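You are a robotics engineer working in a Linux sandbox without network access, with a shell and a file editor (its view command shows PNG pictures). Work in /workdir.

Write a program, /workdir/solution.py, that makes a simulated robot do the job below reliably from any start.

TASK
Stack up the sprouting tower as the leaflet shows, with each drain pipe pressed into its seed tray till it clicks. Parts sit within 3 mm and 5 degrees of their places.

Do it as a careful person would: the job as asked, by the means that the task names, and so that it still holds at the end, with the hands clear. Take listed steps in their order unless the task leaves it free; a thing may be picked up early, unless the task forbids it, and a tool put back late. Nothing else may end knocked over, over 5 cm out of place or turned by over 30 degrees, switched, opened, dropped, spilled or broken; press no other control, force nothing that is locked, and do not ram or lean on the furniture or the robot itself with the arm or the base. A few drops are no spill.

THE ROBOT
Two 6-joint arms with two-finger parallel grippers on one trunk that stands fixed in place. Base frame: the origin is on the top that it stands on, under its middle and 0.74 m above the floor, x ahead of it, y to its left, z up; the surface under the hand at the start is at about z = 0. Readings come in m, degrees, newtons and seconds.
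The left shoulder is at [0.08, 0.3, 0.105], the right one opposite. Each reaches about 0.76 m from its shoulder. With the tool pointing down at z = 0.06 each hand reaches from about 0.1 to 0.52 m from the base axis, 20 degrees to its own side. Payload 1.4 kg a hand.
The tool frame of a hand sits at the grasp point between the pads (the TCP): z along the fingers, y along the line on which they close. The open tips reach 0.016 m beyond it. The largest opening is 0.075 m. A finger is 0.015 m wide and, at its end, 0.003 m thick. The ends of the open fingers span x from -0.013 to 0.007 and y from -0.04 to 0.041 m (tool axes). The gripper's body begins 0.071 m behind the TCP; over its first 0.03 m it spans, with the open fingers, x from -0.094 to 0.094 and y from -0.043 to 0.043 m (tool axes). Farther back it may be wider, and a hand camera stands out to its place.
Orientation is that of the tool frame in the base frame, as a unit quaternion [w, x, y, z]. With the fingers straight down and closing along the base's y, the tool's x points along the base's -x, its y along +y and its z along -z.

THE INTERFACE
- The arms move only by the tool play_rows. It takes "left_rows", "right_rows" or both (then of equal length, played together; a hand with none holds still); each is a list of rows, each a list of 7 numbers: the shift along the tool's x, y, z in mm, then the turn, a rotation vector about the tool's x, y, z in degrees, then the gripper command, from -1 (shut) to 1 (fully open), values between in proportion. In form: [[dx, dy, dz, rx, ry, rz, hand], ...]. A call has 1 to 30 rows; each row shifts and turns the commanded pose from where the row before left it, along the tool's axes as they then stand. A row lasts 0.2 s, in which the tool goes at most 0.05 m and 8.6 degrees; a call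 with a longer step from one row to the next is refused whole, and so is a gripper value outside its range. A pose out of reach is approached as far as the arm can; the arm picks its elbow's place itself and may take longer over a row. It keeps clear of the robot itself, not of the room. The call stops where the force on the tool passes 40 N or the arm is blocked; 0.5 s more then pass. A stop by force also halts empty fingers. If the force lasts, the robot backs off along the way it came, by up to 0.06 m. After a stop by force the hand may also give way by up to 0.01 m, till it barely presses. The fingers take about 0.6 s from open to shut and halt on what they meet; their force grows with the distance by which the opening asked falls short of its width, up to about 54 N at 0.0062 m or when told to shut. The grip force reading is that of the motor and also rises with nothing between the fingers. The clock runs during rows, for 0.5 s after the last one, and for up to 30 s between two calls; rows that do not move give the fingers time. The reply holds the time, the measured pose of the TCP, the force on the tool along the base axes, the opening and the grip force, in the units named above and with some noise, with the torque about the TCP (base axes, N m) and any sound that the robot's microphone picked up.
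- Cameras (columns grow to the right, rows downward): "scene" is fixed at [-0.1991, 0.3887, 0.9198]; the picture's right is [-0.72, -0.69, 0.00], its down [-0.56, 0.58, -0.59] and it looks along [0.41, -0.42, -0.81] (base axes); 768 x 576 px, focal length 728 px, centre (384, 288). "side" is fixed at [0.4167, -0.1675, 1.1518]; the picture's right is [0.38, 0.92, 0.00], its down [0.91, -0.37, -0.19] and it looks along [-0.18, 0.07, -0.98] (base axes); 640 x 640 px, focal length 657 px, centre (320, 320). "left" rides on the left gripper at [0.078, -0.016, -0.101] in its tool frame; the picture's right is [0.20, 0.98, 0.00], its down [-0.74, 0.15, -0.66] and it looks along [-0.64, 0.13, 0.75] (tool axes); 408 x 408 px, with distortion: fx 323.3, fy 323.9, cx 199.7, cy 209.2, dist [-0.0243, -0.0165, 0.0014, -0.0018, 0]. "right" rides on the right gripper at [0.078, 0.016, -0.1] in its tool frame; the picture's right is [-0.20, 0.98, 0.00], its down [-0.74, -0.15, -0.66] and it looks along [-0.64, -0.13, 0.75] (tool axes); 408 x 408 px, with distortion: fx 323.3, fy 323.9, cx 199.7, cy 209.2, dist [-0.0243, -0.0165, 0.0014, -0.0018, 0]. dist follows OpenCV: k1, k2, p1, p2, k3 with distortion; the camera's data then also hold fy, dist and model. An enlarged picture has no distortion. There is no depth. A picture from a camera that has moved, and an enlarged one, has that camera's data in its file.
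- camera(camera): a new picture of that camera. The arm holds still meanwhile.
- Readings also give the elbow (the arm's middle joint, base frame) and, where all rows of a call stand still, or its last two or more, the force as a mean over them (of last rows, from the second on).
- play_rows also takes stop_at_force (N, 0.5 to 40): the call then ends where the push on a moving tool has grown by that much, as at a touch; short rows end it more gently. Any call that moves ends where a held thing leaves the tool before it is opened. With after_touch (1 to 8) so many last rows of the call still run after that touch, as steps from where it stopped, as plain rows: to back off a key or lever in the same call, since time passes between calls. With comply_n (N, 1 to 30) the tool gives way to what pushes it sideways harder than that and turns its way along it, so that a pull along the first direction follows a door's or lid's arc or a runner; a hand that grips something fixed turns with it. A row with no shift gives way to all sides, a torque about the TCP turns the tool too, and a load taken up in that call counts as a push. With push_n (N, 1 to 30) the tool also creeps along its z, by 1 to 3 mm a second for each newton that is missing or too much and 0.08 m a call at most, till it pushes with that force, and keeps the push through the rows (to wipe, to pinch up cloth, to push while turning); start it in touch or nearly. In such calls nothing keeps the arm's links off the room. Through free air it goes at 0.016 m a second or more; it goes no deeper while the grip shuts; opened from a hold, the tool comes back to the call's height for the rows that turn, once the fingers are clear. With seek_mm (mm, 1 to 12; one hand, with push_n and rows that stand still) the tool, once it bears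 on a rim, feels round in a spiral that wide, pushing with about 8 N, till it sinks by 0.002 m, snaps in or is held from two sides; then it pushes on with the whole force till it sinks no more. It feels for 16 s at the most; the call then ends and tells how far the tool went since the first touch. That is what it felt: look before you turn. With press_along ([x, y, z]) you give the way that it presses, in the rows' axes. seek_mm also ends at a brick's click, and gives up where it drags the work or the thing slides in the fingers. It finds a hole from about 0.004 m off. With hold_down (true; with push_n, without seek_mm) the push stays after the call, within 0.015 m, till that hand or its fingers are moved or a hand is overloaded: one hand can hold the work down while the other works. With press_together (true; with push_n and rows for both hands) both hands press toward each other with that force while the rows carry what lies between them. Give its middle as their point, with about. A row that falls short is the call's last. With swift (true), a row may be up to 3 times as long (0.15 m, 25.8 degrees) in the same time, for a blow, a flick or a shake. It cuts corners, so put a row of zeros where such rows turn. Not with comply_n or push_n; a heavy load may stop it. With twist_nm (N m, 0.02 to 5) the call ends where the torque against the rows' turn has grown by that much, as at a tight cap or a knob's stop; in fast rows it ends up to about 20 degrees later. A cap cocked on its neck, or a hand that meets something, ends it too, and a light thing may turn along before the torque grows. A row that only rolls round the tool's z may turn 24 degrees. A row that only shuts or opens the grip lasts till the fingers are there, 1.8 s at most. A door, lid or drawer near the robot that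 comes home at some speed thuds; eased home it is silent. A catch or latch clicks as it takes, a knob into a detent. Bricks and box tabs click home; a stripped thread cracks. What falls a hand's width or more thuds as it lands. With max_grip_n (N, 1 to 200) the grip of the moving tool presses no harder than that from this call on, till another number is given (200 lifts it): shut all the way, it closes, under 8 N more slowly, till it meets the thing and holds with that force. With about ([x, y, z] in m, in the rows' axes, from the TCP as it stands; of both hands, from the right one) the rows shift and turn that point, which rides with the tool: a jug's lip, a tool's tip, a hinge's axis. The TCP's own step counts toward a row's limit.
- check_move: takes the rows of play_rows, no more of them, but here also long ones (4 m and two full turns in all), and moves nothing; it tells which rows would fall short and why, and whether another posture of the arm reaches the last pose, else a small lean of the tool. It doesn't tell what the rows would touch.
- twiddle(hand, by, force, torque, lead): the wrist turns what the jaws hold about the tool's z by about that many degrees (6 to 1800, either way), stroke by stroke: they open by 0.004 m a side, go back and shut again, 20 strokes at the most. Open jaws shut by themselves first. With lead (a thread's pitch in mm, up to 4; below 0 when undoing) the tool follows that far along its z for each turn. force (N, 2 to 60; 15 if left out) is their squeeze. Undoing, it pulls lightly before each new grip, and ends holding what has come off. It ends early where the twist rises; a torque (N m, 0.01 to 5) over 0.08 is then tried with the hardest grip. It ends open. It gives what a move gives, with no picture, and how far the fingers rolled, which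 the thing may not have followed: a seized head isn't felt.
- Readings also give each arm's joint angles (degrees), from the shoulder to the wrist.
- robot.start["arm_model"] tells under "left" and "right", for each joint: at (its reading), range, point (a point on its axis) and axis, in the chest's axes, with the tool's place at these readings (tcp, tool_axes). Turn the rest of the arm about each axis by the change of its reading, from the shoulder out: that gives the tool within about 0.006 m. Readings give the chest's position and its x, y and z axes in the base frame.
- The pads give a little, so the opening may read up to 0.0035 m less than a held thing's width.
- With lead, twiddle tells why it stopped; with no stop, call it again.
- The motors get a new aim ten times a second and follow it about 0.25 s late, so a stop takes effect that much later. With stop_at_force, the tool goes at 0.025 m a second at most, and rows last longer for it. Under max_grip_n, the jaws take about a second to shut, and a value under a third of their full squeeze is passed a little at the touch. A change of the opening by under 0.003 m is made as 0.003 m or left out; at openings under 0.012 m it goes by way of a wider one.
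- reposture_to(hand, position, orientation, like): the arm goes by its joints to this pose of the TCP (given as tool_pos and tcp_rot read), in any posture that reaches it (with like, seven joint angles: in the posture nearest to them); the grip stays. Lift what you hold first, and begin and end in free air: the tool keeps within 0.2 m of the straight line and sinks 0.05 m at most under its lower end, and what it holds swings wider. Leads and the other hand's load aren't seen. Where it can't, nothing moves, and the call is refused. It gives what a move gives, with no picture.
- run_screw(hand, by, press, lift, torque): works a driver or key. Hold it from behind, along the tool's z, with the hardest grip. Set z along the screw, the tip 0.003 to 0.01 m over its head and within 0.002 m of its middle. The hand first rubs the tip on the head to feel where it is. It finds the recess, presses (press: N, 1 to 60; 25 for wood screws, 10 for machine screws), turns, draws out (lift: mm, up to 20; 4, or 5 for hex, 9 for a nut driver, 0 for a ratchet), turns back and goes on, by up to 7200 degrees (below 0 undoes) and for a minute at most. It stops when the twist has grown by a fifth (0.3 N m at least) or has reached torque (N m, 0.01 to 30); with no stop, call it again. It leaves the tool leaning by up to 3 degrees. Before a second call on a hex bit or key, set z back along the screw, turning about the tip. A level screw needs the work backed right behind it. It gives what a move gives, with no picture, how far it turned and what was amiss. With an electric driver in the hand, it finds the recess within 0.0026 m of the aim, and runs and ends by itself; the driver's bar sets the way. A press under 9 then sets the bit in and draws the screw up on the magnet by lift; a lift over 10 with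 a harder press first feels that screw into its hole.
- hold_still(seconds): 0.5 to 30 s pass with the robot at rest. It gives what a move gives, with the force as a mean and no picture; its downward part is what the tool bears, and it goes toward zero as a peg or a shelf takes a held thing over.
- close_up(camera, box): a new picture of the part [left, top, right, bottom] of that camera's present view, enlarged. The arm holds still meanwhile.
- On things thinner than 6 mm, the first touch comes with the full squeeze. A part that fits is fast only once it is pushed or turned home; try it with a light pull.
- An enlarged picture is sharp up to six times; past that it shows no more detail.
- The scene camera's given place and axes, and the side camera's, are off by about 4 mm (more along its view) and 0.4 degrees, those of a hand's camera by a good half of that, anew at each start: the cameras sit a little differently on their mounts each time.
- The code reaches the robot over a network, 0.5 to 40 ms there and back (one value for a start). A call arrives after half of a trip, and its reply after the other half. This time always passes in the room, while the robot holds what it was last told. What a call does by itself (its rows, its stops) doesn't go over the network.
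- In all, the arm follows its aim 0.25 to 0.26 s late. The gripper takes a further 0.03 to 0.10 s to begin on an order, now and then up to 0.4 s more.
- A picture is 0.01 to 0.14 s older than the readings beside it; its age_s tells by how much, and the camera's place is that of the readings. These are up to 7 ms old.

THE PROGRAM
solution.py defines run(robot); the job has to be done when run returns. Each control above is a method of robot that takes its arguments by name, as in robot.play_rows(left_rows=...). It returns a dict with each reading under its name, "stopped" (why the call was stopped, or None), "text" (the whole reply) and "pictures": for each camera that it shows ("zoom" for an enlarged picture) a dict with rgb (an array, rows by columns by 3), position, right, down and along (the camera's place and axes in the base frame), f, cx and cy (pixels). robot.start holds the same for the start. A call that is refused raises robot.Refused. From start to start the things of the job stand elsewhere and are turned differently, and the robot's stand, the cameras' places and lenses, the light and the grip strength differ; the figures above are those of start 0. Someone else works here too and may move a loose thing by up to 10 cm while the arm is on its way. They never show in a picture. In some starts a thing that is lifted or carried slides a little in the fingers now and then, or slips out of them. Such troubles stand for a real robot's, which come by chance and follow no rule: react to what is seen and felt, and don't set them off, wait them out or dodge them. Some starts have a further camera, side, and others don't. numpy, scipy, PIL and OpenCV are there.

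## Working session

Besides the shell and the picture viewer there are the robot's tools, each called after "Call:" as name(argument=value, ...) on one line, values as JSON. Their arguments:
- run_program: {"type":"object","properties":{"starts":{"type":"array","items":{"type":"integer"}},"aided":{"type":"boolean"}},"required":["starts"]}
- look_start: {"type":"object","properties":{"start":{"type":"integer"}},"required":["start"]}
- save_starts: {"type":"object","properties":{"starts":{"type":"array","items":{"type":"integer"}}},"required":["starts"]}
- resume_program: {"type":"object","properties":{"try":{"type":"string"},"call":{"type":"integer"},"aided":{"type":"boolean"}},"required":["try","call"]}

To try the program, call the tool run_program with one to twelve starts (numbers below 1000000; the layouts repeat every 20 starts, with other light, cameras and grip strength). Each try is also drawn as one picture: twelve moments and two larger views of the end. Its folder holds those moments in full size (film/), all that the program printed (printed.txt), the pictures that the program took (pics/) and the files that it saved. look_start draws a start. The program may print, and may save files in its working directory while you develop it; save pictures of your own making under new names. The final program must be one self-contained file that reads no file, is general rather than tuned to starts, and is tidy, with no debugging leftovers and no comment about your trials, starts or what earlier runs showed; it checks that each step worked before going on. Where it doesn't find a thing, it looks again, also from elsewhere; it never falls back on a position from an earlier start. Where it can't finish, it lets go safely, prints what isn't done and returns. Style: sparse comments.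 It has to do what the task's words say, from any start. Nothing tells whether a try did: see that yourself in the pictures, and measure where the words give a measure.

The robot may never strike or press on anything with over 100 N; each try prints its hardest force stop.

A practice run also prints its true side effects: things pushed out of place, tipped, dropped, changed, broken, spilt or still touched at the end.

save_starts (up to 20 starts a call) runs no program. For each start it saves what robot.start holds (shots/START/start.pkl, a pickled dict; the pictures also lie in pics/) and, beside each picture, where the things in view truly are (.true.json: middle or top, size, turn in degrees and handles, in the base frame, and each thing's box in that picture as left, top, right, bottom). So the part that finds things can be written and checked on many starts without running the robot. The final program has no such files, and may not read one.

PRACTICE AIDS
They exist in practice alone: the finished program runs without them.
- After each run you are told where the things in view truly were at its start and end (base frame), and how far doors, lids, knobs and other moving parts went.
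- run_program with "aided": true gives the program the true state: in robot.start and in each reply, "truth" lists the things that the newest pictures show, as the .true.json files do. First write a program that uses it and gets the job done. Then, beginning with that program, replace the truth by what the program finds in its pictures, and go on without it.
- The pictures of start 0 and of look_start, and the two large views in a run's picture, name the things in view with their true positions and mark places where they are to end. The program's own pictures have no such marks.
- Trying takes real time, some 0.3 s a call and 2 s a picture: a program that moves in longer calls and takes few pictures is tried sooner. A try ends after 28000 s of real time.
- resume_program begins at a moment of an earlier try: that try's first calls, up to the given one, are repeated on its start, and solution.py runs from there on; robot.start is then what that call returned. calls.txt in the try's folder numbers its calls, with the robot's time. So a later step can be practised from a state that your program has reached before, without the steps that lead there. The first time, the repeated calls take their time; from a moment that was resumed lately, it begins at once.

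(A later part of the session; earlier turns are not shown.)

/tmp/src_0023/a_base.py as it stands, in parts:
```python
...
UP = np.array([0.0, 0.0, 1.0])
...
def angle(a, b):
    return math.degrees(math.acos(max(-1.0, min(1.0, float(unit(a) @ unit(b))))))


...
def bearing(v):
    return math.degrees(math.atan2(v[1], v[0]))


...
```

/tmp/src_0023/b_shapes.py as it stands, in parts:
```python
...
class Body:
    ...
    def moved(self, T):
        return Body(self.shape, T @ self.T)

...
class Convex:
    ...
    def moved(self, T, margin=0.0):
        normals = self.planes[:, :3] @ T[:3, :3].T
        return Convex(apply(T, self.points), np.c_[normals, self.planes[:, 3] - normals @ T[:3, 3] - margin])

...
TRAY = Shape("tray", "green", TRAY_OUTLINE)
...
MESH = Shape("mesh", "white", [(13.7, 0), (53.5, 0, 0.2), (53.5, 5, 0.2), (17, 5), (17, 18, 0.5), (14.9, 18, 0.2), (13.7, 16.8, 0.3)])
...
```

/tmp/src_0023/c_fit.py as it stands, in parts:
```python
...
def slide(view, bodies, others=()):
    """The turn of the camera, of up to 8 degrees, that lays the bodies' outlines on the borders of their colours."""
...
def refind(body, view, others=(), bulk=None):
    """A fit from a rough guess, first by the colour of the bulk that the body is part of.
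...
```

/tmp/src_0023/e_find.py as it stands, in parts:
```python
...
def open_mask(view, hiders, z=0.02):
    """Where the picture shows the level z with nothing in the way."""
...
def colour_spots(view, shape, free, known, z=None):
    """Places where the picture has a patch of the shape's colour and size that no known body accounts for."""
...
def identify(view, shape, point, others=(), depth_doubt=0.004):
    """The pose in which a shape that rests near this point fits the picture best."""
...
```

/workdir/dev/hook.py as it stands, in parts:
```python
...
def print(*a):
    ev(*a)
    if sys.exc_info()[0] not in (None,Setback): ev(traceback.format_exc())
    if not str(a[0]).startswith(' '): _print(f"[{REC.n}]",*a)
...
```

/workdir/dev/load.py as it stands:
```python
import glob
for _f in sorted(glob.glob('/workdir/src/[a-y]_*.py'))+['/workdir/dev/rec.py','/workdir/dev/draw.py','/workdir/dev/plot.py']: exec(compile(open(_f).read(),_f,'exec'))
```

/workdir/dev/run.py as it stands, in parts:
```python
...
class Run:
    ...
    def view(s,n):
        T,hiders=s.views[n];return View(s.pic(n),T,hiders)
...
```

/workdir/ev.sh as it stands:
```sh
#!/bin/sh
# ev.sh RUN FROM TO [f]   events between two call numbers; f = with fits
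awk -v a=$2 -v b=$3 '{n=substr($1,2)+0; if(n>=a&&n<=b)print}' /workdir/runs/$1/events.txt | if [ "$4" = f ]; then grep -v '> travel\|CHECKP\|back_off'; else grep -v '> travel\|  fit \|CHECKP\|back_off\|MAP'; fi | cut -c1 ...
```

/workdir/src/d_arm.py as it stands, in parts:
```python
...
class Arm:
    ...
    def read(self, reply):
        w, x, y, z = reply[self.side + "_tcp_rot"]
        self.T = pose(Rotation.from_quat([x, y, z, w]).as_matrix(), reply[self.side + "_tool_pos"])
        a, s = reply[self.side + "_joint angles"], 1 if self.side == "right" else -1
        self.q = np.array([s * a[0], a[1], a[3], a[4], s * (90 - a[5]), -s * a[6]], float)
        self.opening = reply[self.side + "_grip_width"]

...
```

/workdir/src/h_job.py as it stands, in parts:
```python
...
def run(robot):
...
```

Call:
run_program(starts=[94,32,33,36,38,39,66,67,68,75,91,96], aided=true)

```text
start 94: the program ran to its end; ended at 1102 s after 1097 calls; force stops 0; side effects: none; picture: runs/024_start94/film.png
truly, at the start (base frame, m): sprouter basin middle [0.374, -0.069, 0.023], turned 148.0 degrees; seed tray middle [0.258, 0.243, 0.032], turned 89.0 degrees; seed mesh middle [0.437, -0.253, 0.017], turned -90.0 degrees; siphon bell middle [0.26, 0.137, 0.022], turned -90.0 degrees; seed tray middle [0.474, 0.265, 0.031], turned 59.0 degrees; seed mesh middle [0.495, -0.442, 0.017], turned -7.0 degrees; siphon bell middle [0.26, 0.093, 0.022], turned -90.0 degrees; seed tray middle [0.437, 0.093, 0.032], turned -90.0 degrees; seed mesh middle [0.262, -0.47, 0.016], turned -137.0 degrees; siphon bell middle [0.26, 0.049, 0.022], turned -90.0 degrees; sprouter lid middle [0.305, -0.243, 0.024], turned 99.0 degrees; drain pipe middle [0.297, 0.052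, 0.015], turned -61.0 degrees; drain pipe middle [0.208, 0.15, 0.012], turned -161.0 degrees; drain pipe middle [0.353, 0.054, 0.015], turned 13.0 degrees; sprouting tower mesh board middle [0.365, -0.325, 0.004], turned -90.0 degrees; sprouting tower tray board middle [0.365, 0.165, 0.009], turned -90.0 degrees
truly, at the end (base frame, m): sprouter basin middle [0.376, -0.068, 0.023], turned 147.0 degrees; seed tray middle [0.378, -0.067, 0.102], turned 56.0 degrees; seed mesh middle [0.377, -0.067, 0.059], turned -61.0 degrees; siphon bell middle [0.26, 0.137, 0.022], turned -90.0 degrees; seed tray middle [0.378, -0.068, 0.142], turned 9.0 degrees; seed mesh middle [0.379, -0.067, 0.099], turned 52.0 degrees; siphon bell middle [0.378, -0.067, 0.104], turned -125.0 degrees; seed tray middle [0.377, -0.068, 0.062], turned -108.0 degrees; seed mesh middle [0.262, -0.47, 0.016], turned -137.0 degrees; siphon bell middle [0.377, -0.067, 0.064], turned -111.0 degrees; sprouter lid middle [0.305, -0.243, 0.024], turned 99.0 degrees; drain pipe middle [0.378, -0.067, 0.099], turned 51.0 degrees; drain pipe middle [0.377, -0.068, 0.059], turned 171.0 degrees; drain pipe middle [0.378, -0.068, 0.139], turned 128.0 degrees; address label middle [0.3, 0.59, 0.075], turned -90.0 degrees; sprouting tower mesh board middle [0.365, -0.325, 0.004], turned -90.0 degrees
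[55] Setback: the tray has gone from its place
[571] Setback: the mesh has gone from its place
[952] Setback: the mesh has gone from its place
[962] Setback: the mesh has gone from its place
[972] Setback: the mesh has gone from its place
[982] Setback: the mesh has gone from its place
[992] Setback: the mesh has gone from its place
[999] Setback: the mesh has gone from its place
[1009] Setback: the mesh has gone from its place
[1019] Setback: the mesh has gone from its place
[1029] Setback: the mesh has gone from its place
[1039] Setback: the mesh has gone from its place
[1049] Setback: the mesh has gone from its place
[1059] Setback: the mesh has gone from its place
[1066] Setback: the mesh has gone from its place
[1076] Setback: the mesh has gone from its place
[1086] Setback: the mesh has gone from its place
[1096] Setback: the mesh has gone from its place
[1096] Not done: mesh, bell, lid
cpu 107

start 32: the program ran to its end; ended at 1018 s after 977 calls; force stops 0; side effects: none; picture: runs/024_start32/film.png
truly, at the start (base frame, m): sprouter basin middle [0.301, -0.141, 0.023], turned -82.0 degrees; seed tray middle [0.236, 0.216, 0.03], turned -38.0 degrees; seed mesh middle [0.402, -0.302, 0.017], turned 152.0 degrees; siphon bell middle [0.242, 0.084, 0.022], turned -95.0 degrees; seed tray middle [0.479, 0.179, 0.031], turned -166.0 degrees; seed mesh middle [0.461, -0.5, 0.017], turned -66.0 degrees; siphon bell middle [0.238, 0.04, 0.022], turned -95.0 degrees; seed tray middle [0.414, 0.023, 0.032], turned -95.0 degrees; seed mesh middle [0.258, -0.52, 0.016], turned -157.0 degrees; siphon bell middle [0.234, -0.004, 0.022], turned -95.0 degrees; sprouter lid middle [0.251, -0.371, 0.024], turned 98.0 degrees; drain pipe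 middle [0.28, 0.058, 0.015], turned -139.0 degrees; drain pipe middle [0.374, 0.131, 0.015], turned -15.0 degrees; drain pipe middle [0.293, -0.009, 0.022], turned -95.0 degrees; sprouting tower mesh board middle [0.365, -0.375, 0.004], turned -90.0 degrees; sprouting tower tray board middle [0.349, 0.102, 0.009], turned -95.0 degrees
truly, at the end (base frame, m): sprouter basin middle [0.301, -0.141, 0.023], turned -82.0 degrees; seed tray middle [0.302, -0.141, 0.062], turned -78.0 degrees; seed mesh middle [0.303, -0.14, 0.059], turned -177.0 degrees; siphon bell middle [0.301, -0.141, 0.144], turned -126.0 degrees; seed tray middle [0.302, -0.141, 0.142], turned 129.0 degrees; seed mesh middle [0.301, -0.141, 0.139], turned -6.0 degrees; siphon bell middle [0.302, -0.141, 0.104], turned -126.0 degrees; seed tray middle [0.301, -0.141, 0.102], turned -114.0 degrees; seed mesh middle [0.301, -0.141, 0.099], turned -69.0 degrees; siphon bell middle [0.303, -0.14, 0.064], turned -117.0 degrees; sprouter lid middle [0.301, -0.141, 0.174], turned 168.0 degrees; drain pipe middle [0.302, -0.141, 0.139], turned 139.0 degrees; drain pipe middle [0.301, -0.141, 0.099], turned 15.0 degrees; drain pipe middle [0.302, -0.141, 0.059], turned -132.0 degrees; sprouting tower mesh board middle [0.365, -0.375, 0.004], turned -90.0 degrees
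cpu 65

start 33: the program ran to its end; ended at 1001 s after 1006 calls; force stops 0; side effects: none; picture: runs/024_start33/film.png
truly, at the start (base frame, m): sprouter basin middle [0.349, -0.117, 0.023], turned -99.0 degrees; seed tray middle [0.305, 0.21, 0.032], turned 128.0 degrees; seed mesh middle [0.437, -0.303, 0.017], turned -90.0 degrees; siphon bell middle [0.258, 0.079, 0.022], turned -90.0 degrees; seed tray middle [0.473, 0.21, 0.031], turned 164.0 degrees; seed mesh middle [0.446, -0.499, 0.017], turned -22.0 degrees; siphon bell middle [0.249, 0.039, 0.022], turned -179.0 degrees; seed tray middle [0.436, 0.036, 0.032], turned -90.0 degrees; seed mesh middle [0.266, -0.503, 0.017], turned -135.0 degrees; siphon bell middle [0.259, -0.009, 0.022], turned -90.0 degrees; sprouter lid middle [0.259, -0.294, 0.024], turned 44.0 degrees; drain pipe middle [0.318, 0.079, 0.022], turned -90.0 degrees; drain pipe middle [0.354, 0.044, 0.015], turned -65.0 degrees; drain pipe middle [0.319, -0.009, 0.022], turned -90.0 degrees; sprouting tower mesh board middle [0.365, -0.375, 0.004], turned -90.0 degrees; sprouting tower tray board middle [0.363, 0.108, 0.009], turned -90.0 degrees
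truly, at the end (base frame, m): sprouter basin middle [0.349, -0.117, 0.023], turned -99.0 degrees; seed tray middle [0.348, -0.117, 0.062], turned 90.0 degrees; seed mesh middle [0.348, -0.117, 0.099], turned -60.0 degrees; siphon bell middle [0.348, -0.118, 0.144], turned -118.0 degrees; seed tray middle [0.348, -0.118, 0.142], turned 85.0 degrees; seed mesh middle [0.348, -0.118, 0.139], turned 27.0 degrees; siphon bell middle [0.349, -0.117, 0.104], turned 151.0 degrees; seed tray middle [0.349, -0.117, 0.102], turned -87.0 degrees; seed mesh middle [0.347, -0.116, 0.059], turned -65.0 degrees; siphon bell middle [0.347, -0.117, 0.064], turned -121.0 degrees; sprouter lid middle [0.349, -0.118, 0.174], turned 44.0 degrees; drain pipe middle [0.349, -0.117, 0.099], turned -132.0 degrees; drain pipe middle [0.348, -0.118, 0.139], turned 54.0 degrees; drain pipe middle [0.348, -0.117, 0.059], turned -138.0 degrees; sprouting tower mesh board middle [0.365, -0.375, 0.004], turned -90.0 degrees
cpu 63

start 36: the program ran to its end; ended at 895 s after 939 calls; force stops 0; side effects: none; picture: runs/024_start36/film.png
truly, at the start (base frame, m): sprouter basin middle [0.321, -0.112, 0.023], turned 171.0 degrees; seed tray middle [0.266, 0.2, 0.032], turned 167.0 degrees; seed mesh middle [0.416, -0.297, 0.017], turned -95.0 degrees; siphon bell middle [0.26, 0.087, 0.022], turned -90.0 degrees; seed tray middle [0.442, 0.218, 0.032], turned -91.0 degrees; seed mesh middle [0.467, -0.478, 0.016], turned -83.0 degrees; siphon bell middle [0.236, 0.045, 0.022], turned 2.0 degrees; seed tray middle [0.437, 0.043, 0.032], turned -90.0 degrees; seed mesh middle [0.239, -0.479, 0.017], turned 2.0 degrees; siphon bell middle [0.28, -0.013, 0.022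], turned -169.0 degrees; sprouter lid middle [0.272, -0.284, 0.024], turned -95.0 degrees; drain pipe middle [0.32, 0.087, 0.022], turned -90.0 degrees; drain pipe middle [0.32, 0.043, 0.022], turned -90.0 degrees; drain pipe middle [0.284, 0.035, 0.016], turned -127.0 degrees; sprouting tower mesh board middle [0.338, -0.362, 0.004], turned -95.0 degrees; sprouting tower tray board middle [0.365, 0.115, 0.009], turned -90.0 degrees
truly, at the end (base frame, m): sprouter basin middle [0.321, -0.112, 0.023], turned 171.0 degrees; seed tray middle [0.321, -0.111, 0.062], turned 147.0 degrees; seed mesh middle [0.321, -0.112, 0.099], turned -54.0 degrees; siphon bell middle [0.321, -0.113, 0.144], turned -110.0 degrees; seed tray middle [0.322, -0.113, 0.142], turned -93.0 degrees; seed mesh middle [0.321, -0.113, 0.139], turned -28.0 degrees; siphon bell middle [0.321, -0.112, 0.104], turned -18.0 degrees; seed tray middle [0.321, -0.112, 0.102], turned -119.0 degrees; seed mesh middle [0.322, -0.111, 0.059], turned 82.0 degrees; siphon bell middle [0.321, -0.111, 0.064], turned 155.0 degrees; sprouter lid middle [0.322, -0.112, 0.174], turned -45.0 degrees; drain pipe middle [0.321, -0.112, 0.099], turned -153.0 degrees; drain pipe middle [0.321, -0.111, 0.059], turned -139.0 degrees; drain pipe middle [0.322, -0.113, 0.139], turned 149.0 degrees; sprouting tower mesh board middle [0.338, -0.362, 0.004], turned -95.0 degrees; label feeder middle [0.326, 0.54, 0.038], turned -90.0 degrees
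cpu 61

start 38: the program ran to its end; ended at 982 s after 963 calls; force stops 0; side effects: none; picture: runs/024_start38/film.png
truly, at the start (base frame, m): sprouter basin middle [0.304, -0.073, 0.023], turned 132.0 degrees; seed tray middle [0.264, 0.302, 0.03], turned 147.0 degrees; seed mesh middle [0.437, -0.253, 0.017], turned -90.0 degrees; siphon bell middle [0.27, 0.188, 0.022], turned -142.0 degrees; seed tray middle [0.466, 0.31, 0.029], turned -146.0 degrees; seed mesh middle [0.449, -0.418, 0.017], turned -133.0 degrees; siphon bell middle [0.233, 0.099, 0.022], turned -90.0 degrees; seed tray middle [0.437, 0.093, 0.032], turned -90.0 degrees; seed mesh middle [0.256, -0.41, 0.017], turned 35.0 degrees; siphon bell middle [0.26, 0.049, 0.022], turned -90.0 degrees; sprouter lid middle [0.293, -0.253, 0.024], turned -90.0 degrees; drain pipe middle [0.326, 0.116, 0.016], turned -136.0 degrees; drain pipe middle [0.32, 0.093, 0.022], turned -90.0 degrees; drain pipe middle [0.32, 0.049, 0.022], turned -90.0 degrees; sprouting tower mesh board middle [0.365, -0.325, 0.004], turned -90.0 degrees; sprouting tower tray board middle [0.365, 0.165, 0.009], turned -90.0 degrees
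truly, at the end (base frame, m): sprouter basin middle [0.304, -0.073, 0.023], turned 132.0 degrees; seed tray middle [0.304, -0.075, 0.142], turned 66.0 degrees; seed mesh middle [0.303, -0.074, 0.099], turned -60.0 degrees; siphon bell middle [0.303, -0.076, 0.144], turned -174.0 degrees; seed tray middle [0.304, -0.074, 0.102], turned 104.0 degrees; seed mesh middle [0.303, -0.075, 0.139], turned -74.0 degrees; siphon bell middle [0.303, -0.074, 0.104], turned -116.0 degrees; seed tray middle [0.304, -0.073, 0.062], turned -89.0 degrees; seed mesh middle [0.304, -0.074, 0.059], turned 105.0 degrees; siphon bell middle [0.304, -0.073, 0.064], turned -109.0 degrees; sprouter lid middle [0.304, -0.074, 0.174], turned -60.0 degrees; drain pipe middle [0.304, -0.075, 0.139], turned 45.0 degrees; drain pipe middle [0.304, -0.074, 0.099], turned -94.0 degrees; drain pipe middle [0.304, -0.073, 0.059], turned -123.0 degrees; address label middle [0.3, 0.59, 0.075], turned -90.0 degrees; label feeder middle [0.326, 0.59, 0.038], turned -90.0 degrees
[592] Setback: the tray lies otherwise than thought
[612] Setback: no free path for the left arm
cpu 71

start 39: the program ran to its end; ended at 1053 s after 987 calls; force stops 0; side effects: none; picture: runs/024_start39/film.png
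truly, at the start (base frame, m): sprouter basin middle [0.304, -0.128, 0.023], turned -80.0 degrees; seed tray middle [0.277, 0.262, 0.03], turned 179.0 degrees; seed mesh middle [0.418, -0.282, 0.017], turned -100.0 degrees; siphon bell middle [0.276, 0.122, 0.022], turned 67.0 degrees; seed tray middle [0.486, 0.252, 0.029], turned 72.0 degrees; seed mesh middle [0.475, -0.52, 0.016], turned -47.0 degrees; siphon bell middle [0.26, 0.043, 0.022], turned -90.0 degrees; seed tray middle [0.437, 0.043, 0.032], turned -90.0 degrees; seed mesh middle [0.251, -0.459, 0.017], turned 27.0 degrees; siphon bell middle [0.26, -0.001, 0.022], turned -90.0 degrees; sprouter lid middle [0.222, -0.293, 0.023], turned -171.0 degrees; drain pipe middle [0.345, 0.127, 0.015], turned 96.0 degrees; drain pipe middle [0.357, 0.08, 0.015], turned -4.0 degrees; drain pipe middle [0.306, -0.013, 0.015], turned -147.0 degrees; sprouting tower mesh board middle [0.365, -0.375, 0.004], turned -90.0 degrees; sprouting tower tray board middle [0.365, 0.115, 0.009], turned -90.0 degrees
truly, at the end (base frame, m): sprouter basin middle [0.304, -0.128, 0.023], turned -80.0 degrees; seed tray middle [0.303, -0.129, 0.102], turned 141.0 degrees; seed mesh middle [0.304, -0.128, 0.059], turned -60.0 degrees; siphon bell middle [0.304, -0.129, 0.144], turned 52.0 degrees; seed tray middle [0.304, -0.129, 0.142], turned -18.0 degrees; seed mesh middle [0.304, -0.129, 0.139], turned 18.0 degrees; siphon bell middle [0.303, -0.128, 0.104], turned -110.0 degrees; seed tray middle [0.304, -0.129, 0.062], turned -111.0 degrees; seed mesh middle [0.303, -0.128, 0.099], turned 107.0 degrees; siphon bell middle [0.304, -0.129, 0.064], turned -100.0 degrees; sprouter lid middle [0.304, -0.129, 0.174],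 turned -102.0 degrees; drain pipe middle [0.303, -0.129, 0.099], turned -40.0 degrees; drain pipe middle [0.304, -0.129, 0.139], turned 123.0 degrees; drain pipe middle [0.304, -0.129, 0.059], turned -164.0 degrees; plum jam jar middle [0.179, 0.615, 0.022], turned -90.0 degrees; pepper relish jar middle [0.097, 0.535, 0.022], turned -99.0 degrees
cpu 73

start 66: the program ran to its end; ended at 1000 s after 1016 calls; force stops 0; side effects: none; picture: runs/024_start66/film.png
truly, at the start (base frame, m): sprouter basin middle [0.295, -0.127, 0.023], turned -82.0 degrees; seed tray middle [0.299, 0.228, 0.032], turned -111.0 degrees; seed mesh middle [0.437, -0.303, 0.017], turned -90.0 degrees; siphon bell middle [0.239, 0.092, 0.022], turned -157.0 degrees; seed tray middle [0.496, 0.225, 0.029], turned 162.0 degrees; seed mesh middle [0.477, -0.459, 0.017], turned 145.0 degrees; siphon bell middle [0.26, 0.043, 0.022], turned -90.0 degrees; seed tray middle [0.437, 0.043, 0.032], turned -90.0 degrees; seed mesh middle [0.278, -0.513, 0.017], turned -47.0 degrees; siphon bell middle [0.26, -0.001, 0.022], turned -90.0 degrees; sprouter lid middle [0.283, -0.344, 0.024], turned -106.0 degrees; drain pipe middle [0.32, 0.087, 0.022], turned -90.0 degrees; drain pipe middle [0.32, 0.043, 0.022], turned -90.0 degrees; drain pipe middle [0.351, -0.009, 0.015], turned -32.0 degrees; sprouting tower mesh board middle [0.365, -0.375, 0.004], turned -90.0 degrees; sprouting tower tray board middle [0.365, 0.115, 0.009], turned -90.0 degrees
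truly, at the end (base frame, m): sprouter basin middle [0.295, -0.127, 0.023], turned -82.0 degrees; seed tray middle [0.295, -0.126, 0.062], turned -140.0 degrees; seed mesh middle [0.295, -0.126, 0.059], turned -50.0 degrees; siphon bell middle [0.294, -0.127, 0.104], turned 173.0 degrees; seed tray middle [0.294, -0.125, 0.142], turned 52.0 degrees; seed mesh middle [0.294, -0.125, 0.139], turned -155.0 degrees; siphon bell middle [0.294, -0.125, 0.144], turned -91.0 degrees; seed tray middle [0.294, -0.127, 0.102], turned -112.0 degrees; seed mesh middle [0.294, -0.127, 0.099], turned 42.0 degrees; siphon bell middle [0.296, -0.126, 0.064], turned -120.0 degrees; sprouter lid middle [0.294, -0.127, 0.174], turned -56.0 degrees; drain pipe middle [0.294, -0.127, 0.099], turned -150.0 degrees; drain pipe middle [0.295, -0.126, 0.059], turned -141.0 degrees; drain pipe middle [0.294, -0.125, 0.139], turned -136.0 degrees; sprouting tower mesh board middle [0.365, -0.375, 0.004], turned -90.0 degrees; address label middle [0.3, 0.54, 0.075], turned -90.0 degrees
[476] Setback: the bell is not where it was
[762] Setback: the pipe did not go down to its seat
cpu 70

start 67: the program ran to its end; ended at 1074 s after 1075 calls; force stops 0; side effects: none; picture: runs/024_start67/film.png
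truly, at the start (base frame, m): sprouter basin middle [0.339, -0.11, 0.023], turned -88.0 degrees; seed tray middle [0.27, 0.186, 0.032], turned -107.0 degrees; seed mesh middle [0.423, -0.293, 0.017], turned -87.0 degrees; siphon bell middle [0.26, 0.087, 0.022], turned -90.0 degrees; seed tray middle [0.476, 0.223, 0.03], turned -64.0 degrees; seed mesh middle [0.428, -0.467, 0.017], turned -91.0 degrees; siphon bell middle [0.26, 0.043, 0.022], turned -90.0 degrees; seed tray middle [0.437, 0.043, 0.032], turned -90.0 degrees; seed mesh middle [0.238, -0.491, 0.017], turned -104.0 degrees; siphon bell middle [0.196, 0.065, 0.013], turned 82.0 degrees; sprouter lid middle [0.28, -0.3, 0.024], turned -87.0 degrees; drain pipe middle [0.32, 0.087, 0.022], turned -90.0 degrees; drain pipe middle [0.337, 0.032, 0.015], turned -62.0 degrees; drain pipe middle [0.32, -0.001, 0.022], turned -90.0 degrees; sprouting tower mesh board middle [0.355, -0.368, 0.004], turned -87.0 degrees; sprouting tower tray board middle [0.365, 0.115, 0.009], turned -90.0 degrees
truly, at the end (base frame, m): sprouter basin middle [0.339, -0.11, 0.023], turned -88.0 degrees; seed tray middle [0.339, -0.109, 0.062], turned -147.0 degrees; seed mesh middle [0.338, -0.11, 0.099], turned -57.0 degrees; siphon bell middle [0.339, -0.11, 0.104], turned -120.0 degrees; seed tray middle [0.338, -0.11, 0.142], turned -145.0 degrees; seed mesh middle [0.337, -0.11, 0.139], turned -36.0 degrees; siphon bell middle [0.339, -0.109, 0.064], turned -121.0 degrees; seed tray middle [0.339, -0.11, 0.102], turned -121.0 degrees; seed mesh middle [0.338, -0.109, 0.059], turned -24.0 degrees; siphon bell middle [0.337, -0.11, 0.144], turned 71.0 degrees; sprouter lid middle [0.338, -0.11, 0.174], turned -57.0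 degrees; drain pipe middle [0.339, -0.11, 0.099], turned -122.0 degrees; drain pipe middle [0.338, -0.11, 0.139], turned -16.0 degrees; drain pipe middle [0.339, -0.109, 0.059], turned -130.0 degrees; sprouting tower mesh board middle [0.355, -0.368, 0.004], turned -87.0 degrees
cpu 74

start 68: the program ran to its end; ended at 1177 s after 1121 calls; force stops 0; side effects: none; picture: runs/024_start68/film.png
truly, at the start (base frame, m): sprouter basin middle [0.344, -0.181, 0.023], turned -120.0 degrees; seed tray middle [0.263, 0.17, 0.031], turned -56.0 degrees; seed mesh middle [0.405, -0.387, 0.017], turned 64.0 degrees; siphon bell middle [0.392, 0.108, 0.022], turned 85.0 degrees; seed tray middle [0.508, 0.136, 0.031], turned -93.0 degrees; seed mesh middle [0.446, -0.547, 0.017], turned 143.0 degrees; siphon bell middle [0.26, -0.007, 0.022], turned -90.0 degrees; seed tray middle [0.437, -0.007, 0.032], turned -90.0 degrees; seed mesh middle [0.221, -0.56, 0.016], turned 18.0 degrees; siphon bell middle [0.233, -0.051, 0.022], turned -120.0 degrees; sprouter lid middle [0.238, -0.386, 0.024], turned -40.0 degrees; drain pipe middle [0.296, -0.032, 0.015], turned -172.0 degrees; drain pipe middle [0.209, -0.036, 0.007], turned -21.0 degrees; drain pipe middle [0.338, -0.033, 0.015], turned 179.0 degrees; sprouting tower mesh board middle [0.356, -0.436, 0.004], turned -90.0 degrees; label feeder middle [0.326, 0.49, 0.038], turned -90.0 degrees
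truly, at the end (base frame, m): sprouter basin middle [0.344, -0.181, 0.023], turned -120.0 degrees; seed tray middle [0.343, -0.182, 0.062], turned -118.0 degrees; seed mesh middle [0.343, -0.181, 0.059], turned 92.0 degrees; siphon bell middle [0.34, -0.181, 0.144], turned 52.0 degrees; seed tray middle [0.341, -0.181, 0.142], turned 177.0 degrees; seed mesh middle [0.34, -0.181, 0.139], turned -167.0 degrees; siphon bell middle [0.341, -0.182, 0.104], turned -118.0 degrees; seed tray middle [0.342, -0.182, 0.102], turned -111.0 degrees; seed mesh middle [0.341, -0.181, 0.099], turned 110.0 degrees; siphon bell middle [0.343, -0.181, 0.064], turned -160.0 degrees; sprouter lid middle [0.34, -0.181, 0.174], turned 20.0 degrees; drain pipe middle [0.343, -0.182, 0.059], turned 98.0 degrees; drain pipe middle [0.342, -0.182, 0.099], turned -100.0 degrees; drain pipe middle [0.341, -0.181, 0.139], turned 108.0 degrees; label feeder middle [0.326, 0.49, 0.038], turned -90.0 degrees; sprouting tower mesh board middle [0.356, -0.436, 0.004], turned -90.0 degrees
[86] Setback: the pipe lies otherwise than thought
[383] Setback: the tray lies otherwise than thought
[790] Setback: the fingers did not get round the pipe
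cpu 75

start 75: the program ran to its end; ended at 1196 s after 1087 calls; force stops 0; side effects: none; picture: runs/024_start75/film.png
truly, at the start (base frame, m): sprouter basin middle [0.359, -0.114, 0.023], turned -86.0 degrees; seed tray middle [0.245, 0.228, 0.03], turned -174.0 degrees; seed mesh middle [0.437, -0.303, 0.017], turned -90.0 degrees; siphon bell middle [0.286, 0.135, 0.022], turned -173.0 degrees; seed tray middle [0.444, 0.254, 0.032], turned -105.0 degrees; seed mesh middle [0.509, -0.457, 0.016], turned 77.0 degrees; siphon bell middle [0.212, 0.041, 0.013], turned -90.0 degrees; seed tray middle [0.437, 0.043, 0.032], turned -90.0 degrees; seed mesh middle [0.234, -0.473, 0.017], turned 90.0 degrees; siphon bell middle [0.214, -0.001, 0.013], turned -90.0 degrees; sprouter lid middle [0.259, -0.276, 0.024], turned 60.0 degrees; drain pipe middle [0.345, 0.075, 0.015], turned -26.0 degrees; drain pipe middle [0.448, 0.124, 0.015], turned -51.0 degrees; drain pipe middle [0.397, 0.157, 0.015], turned 74.0 degrees; sprouting tower mesh board middle [0.365, -0.375, 0.004], turned -90.0 degrees; sprouting tower tray board middle [0.365, 0.115, 0.009], turned -90.0 degrees
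truly, at the end (base frame, m): sprouter basin middle [0.359, -0.114, 0.023], turned -86.0 degrees; seed tray middle [0.359, -0.116, 0.062], turned 137.0 degrees; seed mesh middle [0.359, -0.115, 0.099], turned -60.0 degrees; siphon bell middle [0.359, -0.115, 0.064], turned 160.0 degrees; seed tray middle [0.359, -0.114, 0.142], turned 143.0 degrees; seed mesh middle [0.358, -0.115, 0.139], turned 127.0 degrees; siphon bell middle [0.359, -0.114, 0.144], turned -138.0 degrees; seed tray middle [0.359, -0.116, 0.102], turned -97.0 degrees; seed mesh middle [0.36, -0.115, 0.059], turned 170.0 degrees; siphon bell middle [0.359, -0.115, 0.104], turned 19.0 degrees; sprouter lid middle [0.359, -0.113, 0.174], turned 101.0 degrees; drain pipe middle [0.359, -0.114, 0.139], turned 14.0 degrees; drain pipe middle [0.359, -0.116, 0.099], turned 41.0 degrees; drain pipe middle [0.359, -0.116, 0.059], turned 161.0 degrees; melon jam jar middle [0.097, 0.615, 0.022], turned -81.0 degrees; plum jam jar middle [0.179, 0.615, 0.022], turned -90.0 degrees
cpu 68

start 91: the program ran to its end; ended at 1019 s after 939 calls; force stops 0; side effects: none; picture: runs/024_start91/film.png
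truly, at the start (base frame, m): sprouter basin middle [0.318, -0.169, 0.023], turned 111.0 degrees; seed tray middle [0.247, 0.199, 0.032], turned 9.0 degrees; seed mesh middle [0.384, -0.346, 0.017], turned -92.0 degrees; siphon bell middle [0.23, 0.055, 0.022], turned -81.0 degrees; seed tray middle [0.387, 0.137, 0.032], turned -90.0 degrees; seed mesh middle [0.385, -0.539, 0.017], turned -51.0 degrees; siphon bell middle [0.269, 0.103, 0.022], turned -64.0 degrees; seed tray middle [0.387, -0.007, 0.032], turned -90.0 degrees; seed mesh middle [0.236, -0.485, 0.017], turned -92.0 degrees; siphon bell middle [0.22, -0.027, 0.022], turned -96.0 degrees; sprouter lid middle [0.24, -0.341, 0.024], turned -92.0 degrees; drain pipe middle [0.294, 0.059, 0.016], turned 129.0 degrees; drain pipe middle [0.17, -0.029, 0.007], turned 152.0 degrees; drain pipe middle [0.288, -0.059, 0.016], turned -142.0 degrees; sprouting tower mesh board middle [0.31, -0.415, 0.004], turned -92.0 degrees; sprouting tower leaflet middle [0.573, -0.178, 0.133], turned -90.0 degrees
truly, at the end (base frame, m): sprouter basin middle [0.318, -0.169, 0.023], turned 111.0 degrees; seed tray middle [0.318, -0.169, 0.102], turned -32.0 degrees; seed mesh middle [0.319, -0.169, 0.059], turned -51.0 degrees; siphon bell middle [0.318, -0.169, 0.104], turned -110.0 degrees; seed tray middle [0.319, -0.169, 0.062], turned -120.0 degrees; seed mesh middle [0.318, -0.169, 0.139], turned 19.0 degrees; siphon bell middle [0.318, -0.169, 0.144], turned -94.0 degrees; seed tray middle [0.317, -0.168, 0.142], turned -99.0 degrees; seed mesh middle [0.318, -0.169, 0.099], turned -12.0 degrees; siphon bell middle [0.319, -0.169, 0.064], turned -126.0 degrees; sprouter lid middle [0.318, -0.168, 0.174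], turned -22.0 degrees; drain pipe middle [0.319, -0.169, 0.059], turned 81.0 degrees; drain pipe middle [0.317, -0.168, 0.139], turned -79.0 degrees; drain pipe middle [0.318, -0.169, 0.099], turned 39.0 degrees; address label middle [0.25, 0.49, 0.075], turned -90.0 degrees; plum jam jar middle [0.129, 0.565, 0.022], turned -90.0 degrees
[137] Setback: no free path for the left arm
[403] Setback: no free path for the left arm
cpu 71

start 96: the program ran to its end; ended at 872 s after 893 calls; force stops 0; side effects: none; picture: runs/024_start96/film.png
truly, at the start (base frame, m): sprouter basin middle [0.321, -0.112, 0.023], turned 171.0 degrees; seed tray middle [0.266, 0.2, 0.032], turned 167.0 degrees; seed mesh middle [0.416, -0.297, 0.017], turned -95.0 degrees; siphon bell middle [0.26, 0.087, 0.022], turned -90.0 degrees; seed tray middle [0.442, 0.218, 0.032], turned -91.0 degrees; seed mesh middle [0.467, -0.478, 0.016], turned -83.0 degrees; siphon bell middle [0.236, 0.045, 0.022], turned 2.0 degrees; seed tray middle [0.437, 0.043, 0.032], turned -90.0 degrees; seed mesh middle [0.239, -0.479, 0.017], turned 2.0 degrees; siphon bell middle [0.28, -0.013, 0.022], turned -169.0 degrees; sprouter lid middle [0.272, -0.284, 0.024], turned -95.0 degrees; drain pipe middle [0.32, 0.087, 0.022], turned -90.0 degrees; drain pipe middle [0.32, 0.043, 0.022], turned -90.0 degrees; drain pipe middle [0.284, 0.035, 0.016], turned -127.0 degrees; sprouting tower mesh board middle [0.338, -0.362, 0.004], turned -95.0 degrees; sprouting tower tray board middle [0.365, 0.115, 0.009], turned -90.0 degrees
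truly, at the end (base frame, m): sprouter basin middle [0.321, -0.112, 0.023], turned 171.0 degrees; seed tray middle [0.321, -0.113, 0.102], turned 146.0 degrees; seed mesh middle [0.322, -0.113, 0.099], turned -55.0 degrees; siphon bell middle [0.321, -0.111, 0.144], turned -110.0 degrees; seed tray middle [0.32, -0.112, 0.062], turned -129.0 degrees; seed mesh middle [0.321, -0.112, 0.139], turned -38.0 degrees; siphon bell middle [0.322, -0.114, 0.104], turned -20.0 degrees; seed tray middle [0.321, -0.112, 0.142], turned -99.0 degrees; seed mesh middle [0.321, -0.112, 0.059], turned 83.0 degrees; siphon bell middle [0.32, -0.113, 0.064], turned 151.0 degrees; sprouter lid middle [0.321, -0.112, 0.174], turned -55.0 degrees; drain pipe middle [0.321, -0.113, 0.099], turned -128.0 degrees; drain pipe middle [0.32, -0.112, 0.059], turned -138.0 degrees; drain pipe middle [0.321, -0.112, 0.139], turned 147.0 degrees; address label middle [0.3, 0.54, 0.075], turned -90.0 degrees; sprouting tower mesh board middle [0.338, -0.362, 0.004], turned -95.0 degrees
[565] Setback: the tray can't be seen in the fingers
cpu 60
```

```bash
cd /workdir; W=190 ./ev.sh 024_start94 940 985 f | cut -c1-170; W=190 ./ev.sh 024_start94 560 580 f | cut -c1-170;  W=190 ./ev.sh 024_start94 48 66 f | cut -c1-170; cat dev/ov.py show.py
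```

```text
[943 963s]     TRUE pipe(2,0,139/0)
[945 966s]      fit inspect tray 0.75 n263 d0.24 moved [ 4.3  5.2 -0.7] 0.3
[945 966s]      fit inspect tray 0.75 n263 d0.23 moved [ 0.  0. -0.] 0.0
[946 966s]      fit inspect pipe 0.76 n415 d0.46 moved [ 0.1  0.  -0. ] 0.1
[946 966s]    inspect pipe 0.76 0.2 -0.1 0.1
[946 966s] MAP (lid@[ 0.316 -0.247  0.024]/0,134 bell@[0.268 0.135 0.02 ]/1,135 mesh@[ 0.275 -0.476  0.016]/8,-90) TOWER (basin@[ 0.384 -0.071  0.023]/0,0) 11 offsets [-0
[946 966s] > survey (mesh) <function Job.advanc
[948 966s] > choose mesh
[948 966s] < choose (mesh@[ 0.275 -0.476  0.016]/8,-90 right hold4) cpu 0.0
[948 966s] > fetch mesh@[ 0.275 -0.476  0.016]/8,-90 right
[951 973s] > sight right mesh@[ 0.277 -0.454  0.023]/8,-90
[952 973s]      fit refind mesh 0.26 n234 moved [1.2 6.4 8.8] 4.9
[952 973s] Setback: the mesh has gone from its place
[952 973s] > survey (mesh) <function Job.advanc
[958 977s] > choose mesh
[958 977s] < choose (mesh@[ 0.275 -0.476  0.016]/8,-90 right hold5) cpu 0.0
[958 977s] > fetch mesh@[ 0.275 -0.476  0.016]/8,-90 right
[961 982s] > sight right mesh@[ 0.276 -0.454  0.024]/8,-90
[962 982s]      fit refind mesh 0.30 n230 moved [ 3.3 -0.1 -1.7] 3.2
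[962 982s] Setback: the mesh has gone from its place
[962 982s] > survey (mesh) <function Job.advanc
[968 986s] > choose mesh
[968 986s] < choose (mesh@[ 0.275 -0.476  0.016]/8,-90 right hold4) cpu 0.0
[968 986s] > fetch mesh@[ 0.275 -0.476  0.016]/8,-90 right
[971 991s] > sight right mesh@[ 0.277 -0.454  0.023]/8,-90
[972 991s]      fit refind mesh 0.28 n234 moved [6.  3.9 0.1] 5.8
[972 991s] Setback: the mesh has gone from its place
[972 991s] > survey (mesh) <function Job.advanc
[978 996s] > choose mesh
[978 996s] < choose (mesh@[ 0.275 -0.476  0.016]/8,-90 right hold5) cpu 0.0
[978 996s] > fetch mesh@[ 0.275 -0.476  0.016]/8,-90 right
[981 1000s] > sight right mesh@[ 0.276 -0.454  0.024]/8,-90
[982 1000s]      fit refind mesh 0.29 n233 moved [9.  0.8 1. ] 3.0
[982 1000s] Setback: the mesh has gone from its place
[982 1000s] > survey (mesh) <function Job.advanc
[561 544s]     TRUE pipe(1,1,99/0)
[563 547s]      fit inspect tray 0.77 n293 d0.21 moved [ 5.8  3.2 -0.6] 0.2
[563 547s]      fit inspect tray 0.77 n293 d0.21 moved [ 0.  0. -0.] 0.0
[564 547s]      fit inspect pipe 0.74 n419 d0.49 moved [ 0.1  0.  -0. ] 0.1
[564 547s]    inspect pipe 0.74 0.2 -0.1 0.1
[564 547s] MAP (tray@[0.48  0.266 0.032]/8,43 lid@[ 0.316 -0.247  0.024]/0,134 mesh@[ 0.509 -0.446  0.017]/0,-53 mesh@[ 0.275 -0.476  0.016]/8,-90 bell@[0.268 0.135 0.02 
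[564 547s] > survey (mesh) <function Job.advanc
[567 547s] > choose mesh
[567 547s] < choose (mesh@[ 0.275 -0.476  0.016]/8,-90 right hold3) cpu 0.1
[567 547s] > fetch mesh@[ 0.275 -0.476  0.016]/8,-90 right
[570 555s] > sight right mesh@[ 0.274 -0.455  0.021]/8,-90
[571 555s]      fit refind mesh 0.35 n192 moved [-5.9 -2.4 -9.9] 11.3
[571 555s] Setback: the mesh has gone from its place
[571 555s] > survey (mesh) <function Job.advanc
[574 555s] > choose mesh
[574 555s] < choose (mesh@[ 0.509 -0.446  0.017]/0,-53 right hold3) cpu 0.1
[574 555s] > fetch mesh@[ 0.509 -0.446  0.017]/0,-53 right
[577 561s] > sight right mesh@[ 0.504 -0.452  0.017]/0,-53
[578 561s]      fit refind mesh 0.79 n221 moved [-0.5  0.2  6.8] 5.4
[578 561s] < sight mesh@[ 0.504 -0.452  0.024]/5,150 cpu 0.3
[579 562s] > close_in right mesh@[ 0.504 -0.452  0.024]/5,150
[48 66s] < survey None cpu 8.2
[48 66s] MAP (tray@[0.48  0.266 0.032]/8,43 tray@[0.446 0.093 0.032]/0,131 lid@[ 0.316 -0.247  0.024]/0,134 tray@[0.264 0.242 0.032]/0,102 mesh@[ 0.449 -0.256  0.017]/0,-
[48 66s] > survey (tray) <function Job.advanc
[50 66s] > choose tray
[50 66s] < choose (tray@[0.264 0.242 0.032]/0,102 right hold11) cpu 0.3
[50 66s] > fetch tray@[0.264 0.242 0.032]/0,102 right
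[54 88s]     TRUE jar@[0.015 0.665 0.022]/0 jar@[0.097 0.665 0.022]/0
[54 88s] > sight right tray@[0.264 0.242 0.032]/0,102
[55 88s]      fit refind tray 0.26 n235 moved [-13.5  -5.5   5.1] 8.5
[55 88s] Setback: the tray has gone from its place
[55 88s] > survey (tray) <function Job.advanc
[66 88s] < survey None cpu 5.4
[66 88s] > choose tray
[66 88s] < choose (tray@[0.446 0.093 0.032]/0,131 right hold9) cpu 0.2
[66 88s] > fetch tray@[0.446 0.093 0.032]/0,131 right
# ov.py COLS SIZE run:n,n ...   all final fits of a picture, drawn on it
exec(open('/workdir/dev/run.py').read())
def draw(view,fits,size):
    k=size/view.size[0];im=cv2.resize((255*(view.rgb[:,:,::-1]/255)**0.8).astype(np.uint8),None,fx=k,fy=k,interpolation=cv2.INTER_CUBIC)
    for i,(b,others) in enumerate(fits):
        e=Edges(b,[view],others,3,300,True)
        if e.n:
            like=(e.strength*np.exp(-0.5*(e.at/0.8)**2)).max(1)
            for u,l in zip(e.uv*k,like): cv2.circle(im,(int(u[0]*16-8),int(u[1]*16-8)),16,(255,0,255) if l<0.3 else ((255,255,0),(0,255,255),(255,128,0))[i%3],-1,cv2.LINE_AA,4)
        cv2.putText(im,f"{b.shape.name} {getattr(b,'score',0):.2f}",(4,14+16*i),0,0.5,(0,0,255),1)
    return im
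def montage(ims,cols):
    h=max(i.shape[0] for i in ims);ims=[np.pad(i,((0,h-i.shape[0]),(0,0),(0,0))) for i in ims]
    while len(ims)%cols: ims.append(ims[0]*0)
    cv2.imwrite('/tmp/m.png',np.vstack([np.hstack(ims[i:i+cols]) for i in range(0,len(ims),cols)]))
if __name__=='__main__':
    ims=[]
    for a in sys.argv[3:]:
        run,ns=a.split(':');R=Run(run)
        for n in map(int,ns.split(',')):
            last=[]
            for f in R.fits:
                if n in f['n']: last=[(b,o) for b,o in last if b.shape is not f['out'].shape or np.linalg.norm(b.middle-f['out'].middle)>0.02]+[(f['out'],f['others'])]
            ims.append(draw(R.view(n),last,int(sys.argv[2])));cv2.putText(ims[-1],str(n),(int(sys.argv[2])-50,14),0,0.5,(0,0,255),1)
    montage(ims,int(sys.argv[1]))
import sys,glob,cv2,numpy as np,os
# show.py COLS SIZE run:n[,n..] ...   fit overlays (or the plain picture) of those calls
cols,size=int(sys.argv[1]),int(sys.argv[2]);ims=[]
for a in sys.argv[3:]:
    run,ns=a.split(':');d=glob.glob(f'/workdir/runs/{run}')[0]
    calls=[int(l.split()[0]) for l in open(d+'/calls.txt') if 'close_up' in l]
    files=sorted(glob.glob(d+'/pics/*_zoom.png'),key=lambda f:int(os.path.basename(f).split('_')[0]))
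    F=dict(zip(calls[len(calls)-len(files):],files))
    for n in ns.split(','):
        k=int(''.join(c for c in n if c.isdigit()));w=''.join(c for c in n if c.isalpha())
        fs=[] if w=='raw' else sorted(glob.glob(f'{d}/fit/{k:04d}_{w}*.jpg'))
        im=cv2.imread(fs[0] if fs else F[k])
        if not fs: cv2.putText(im,str(k),(4,14),0,0.5,(0,255,255),1)
        ims.append(cv2.resize(im,(size,size),interpolation=cv2.INTER_AREA if im.shape[0]>size else cv2.INTER_CUBIC))
while len(ims)%cols: ims.append(ims[0]*0)
cv2.imwrite('/tmp/m.png',np.vstack([np.hstack(ims[i:i+cols]) for i in range(0,len(ims),cols)]))
```

```bash
cd /workdir; python3 show.py 3 408 024_start94:951raw,952,571,54raw,55,578
```

```text
(no output)
```

View /tmp/m.png

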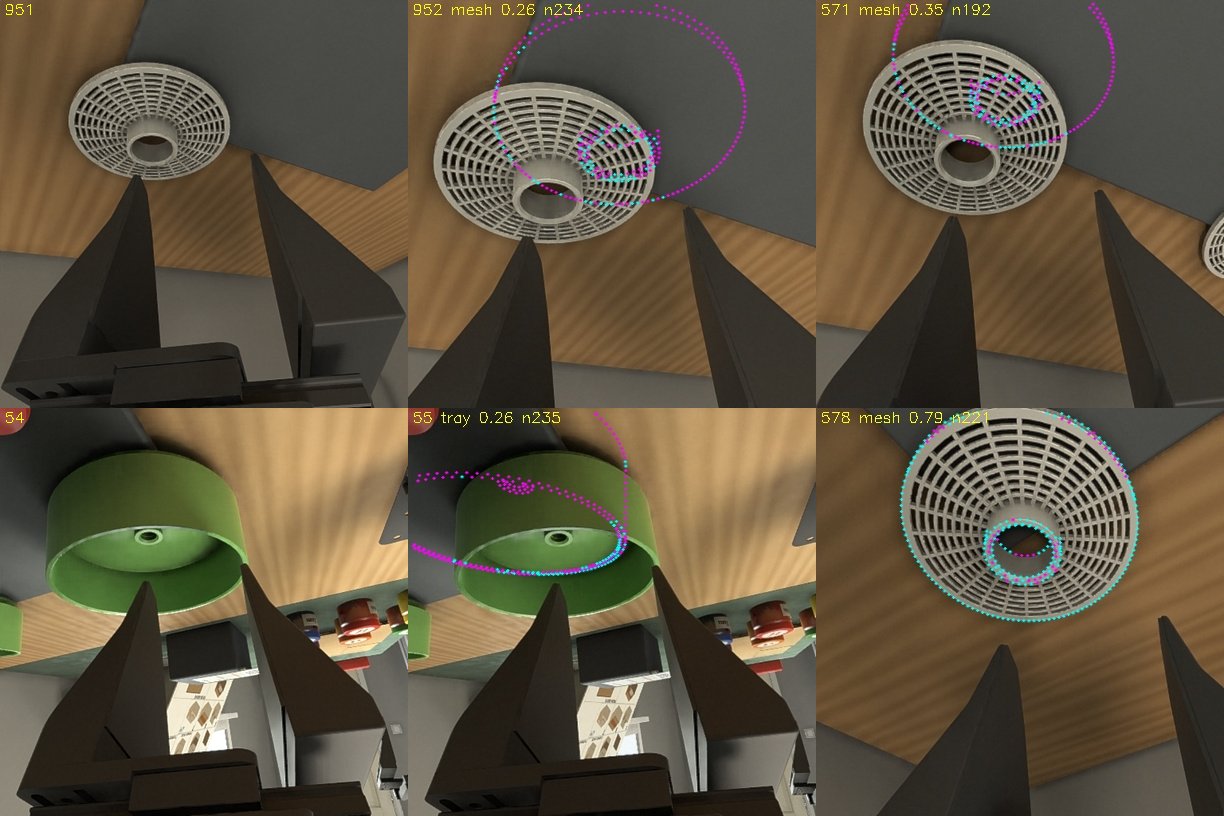

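```bash
cd /workdir; cat dev/run.py; cat > /tmp/t.py <<'E'
exec(open('/workdir/dev/run.py').read())
R=Run('024_start94')
for n,shape,true in ((952,MESH,(0.262,-0.47,0.016)),(571,MESH,(0.262,-0.47,0.016)),(55,TRAY,(0.258,0.243,0.032))):
    v=R.view(n)
    exp=[f['guess'] for f in R.fits if n in f['n']][0]
    spots=colour_spots(v,shape,open_mask(v,v.hiders),[])
    print(n,'exp',exp.middle,'spots',spots,'eye',v.eye)
    for s in spots[:2]:
        b=identify(v,shape,s,[],0.012);print('  ',b.score,b.middle,angle(b.axis,UP),bearing(b.axis),b.middle-true)
    t=slide(v,[exp]);b=refind(exp.moved(t),v);print('  slide',b.score,b.middle,angle(b.axis,UP))
E
python3 /tmp/t.py; grep -h MAP runs/024_start94/events.txt | sed 's/.*offsets//' | head -20
```

```text
exec(open('/workdir/dev/load.py').read())
import json,re,sys
from PIL import Image
SHAPES={s.name:s for s in (BASIN,TRAY,PIPE,MESH,BELL,LID,SOCKET,HUB,*STACKS)}
class FakeRobot:
    Refused=RuntimeError
class U(pickle.Unpickler):
    def persistent_load(s,p):
        return FakeRobot() if p[0]=='robot' else SHAPES[p[1]] if p[0]=='shape' else globals()[p[1]] if p[0]=='class' else HOLDS[SHAPES[p[1]]][p[2]]
class Run:
    def __init__(s,name):
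        s.dir=glob.glob(f'/workdir/runs/{name}')[0]
        calls=[int(l.split()[0]) for l in open(s.dir+'/calls.txt') if 'close_up' in l]
        files=sorted(glob.glob(s.dir+'/pics/*_zoom.png'),key=lambda f:int(os.path.basename(f).split('_')[0]))
        s.file=dict(zip(calls[len(calls)-len(files):],files))
        s.log=pickle.load(open(s.dir+'/log.pkl','rb'))
        if os.path.exists(s.dir+'/fits.pkl'): s.views,s.fits=U(open(s.dir+'/fits.pkl','rb')).load()
    def state(s,n): return U(open(f'{s.dir}/state/{n}.pkl','rb')).load()
    def pic(s,n):
        p=json.load(open(s.file[n][:-3]+'json'));p['rgb']=np.array(Image.open(s.file[n]).convert('RGB'));return p
    def reply(s,n): return [e for e in s.log if e['n']<=n][-1]['r']
    def view(s,n):
        T,hiders=s.views[n];return View(s.pic(n),T,hiders)
    def hand_view(s,n,arm,blind=None):
        p=s.pic(n);arm.read(s.reply(n));arm.T=camera_pose(p)@inv(arm.given_mount)
        return View(p,arm.T@arm.mount,hand_solids(arm.T,arm.opening,arm.blind if blind is None else blind))
def wire(view,solids,im,scale=2,col=(0,255,255)):
    for c in solids:
        uv=view.project(c.points[view.depth(c.points)>0.02])*scale
        if len(uv)>2: cv2.polylines(im,[cv2.convexHull(np.clip(uv,-9000,9000).astype(np.int32))],True,col,1,cv2.LINE_AA)
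    return im
def bright(view,g=0.6):
    return cv2.resize((255*(view.rgb[:,:,::-1]/255)**g).astype(np.uint8),None,fx=2,fy=2,interpolation=cv2.INTER_CUBIC)
def joints(R,side,a,b):
    for e in R.log:
        if a<=e['n']<=b and (side+'_rows' in e['args'] or e['args'].get('hand')==side):
            r=e['r']; rows=np.array(e['args'].get(side+'_rows',[[0]*7]))
            print(e['n'],len(rows),np.round(rows[:,:6].sum(0),1),np.round(np.array(r[side+'_tool_pos'])*1e3,1),np.round(np.array(r[side+'_joint angles'])[[0,1,3,4,5,6]],1),r[side+'_ft_force'],r[side+'_grip_width'])
952 exp [ 0.277 -0.454  0.023] spots [array([ 0.261, -0.493,  0.017]), array([ 0.354, -0.399,  0.017])] eye [ 0.191 -0.347  0.178]
   0.8255816473581092 [ 0.262 -0.491  0.027] 5.0605387775776265 -131.6882118300158 [ 0.    -0.021  0.011]
   0.1388941391246839 [ 0.336 -0.424  0.019] 177.22211209894354 155.7948904273927 [0.074 0.046 0.003]
  slide 0.8303031008438532 [ 0.262 -0.491  0.027] 5.0655403019447975
571 exp [ 0.274 -0.455  0.021] spots [array([ 0.261, -0.493,  0.017]), array([ 0.361, -0.406,  0.017]), array([ 0.495, -0.506,  0.017])] eye [ 0.209 -0.374  0.199]
   0.823012095905889 [ 0.262 -0.493  0.022] 4.739464702554387 -132.72697175984538 [-0.    -0.023  0.006]
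   0.16577767264759374 [ 0.335 -0.425  0.016] 179.00985815660422 53.0296149920747 [ 0.073  0.045 -0.   ]
  slide 0.8421321430994084 [ 0.262 -0.493  0.022] 4.7425034693203
55 exp [0.264 0.242 0.032] spots [array([0.256, 0.293, 0.032]), array([0.249, 0.445, 0.032]), array([0.256, 0.38 , 0.032]), array([0.343, 0.38 , 0.032]), array([0.531, 0.409, 0.032])] eye [0.166 0.109 0.141]
   0.5540354184366395 [0.246 0.274 0.054] 5.965866801976468 -109.21052844588993 [-0.012  0.031  0.022]
   0.33195440928911546 [0.263 0.416 0.022] 166.7262318969237 -29.972119219304258 [ 0.005  0.173 -0.01 ]
  slide 0.7132557952550189 [0.246 0.274 0.054] 5.9821693006121155
 [0. 0. 0.] [0. 0. 0.]
 [0. 0. 0.] [-0.004  0.026  0.013]
 [0. 0. 0.] [-0.001  0.021  0.009]
 [0. 0. 0.] [-0.003  0.024  0.005]
 [0. 0. 0.] [-0.002  0.022  0.005]
 [0. 0. 0.] [-0.002  0.017  0.016]
 [-0.011  0.004 -0.   ] [-0.001  0.021  0.006]
 [-0.011  0.004 -0.   ] [-0.003  0.023  0.005]
 [-0.011  0.004 -0.   ] [-0.001  0.021  0.005]
 [-0.004 -0.003 -0.002] [0.    0.027 0.007]
 [-0.017  0.002  0.002] [0.002 0.022 0.007]
```

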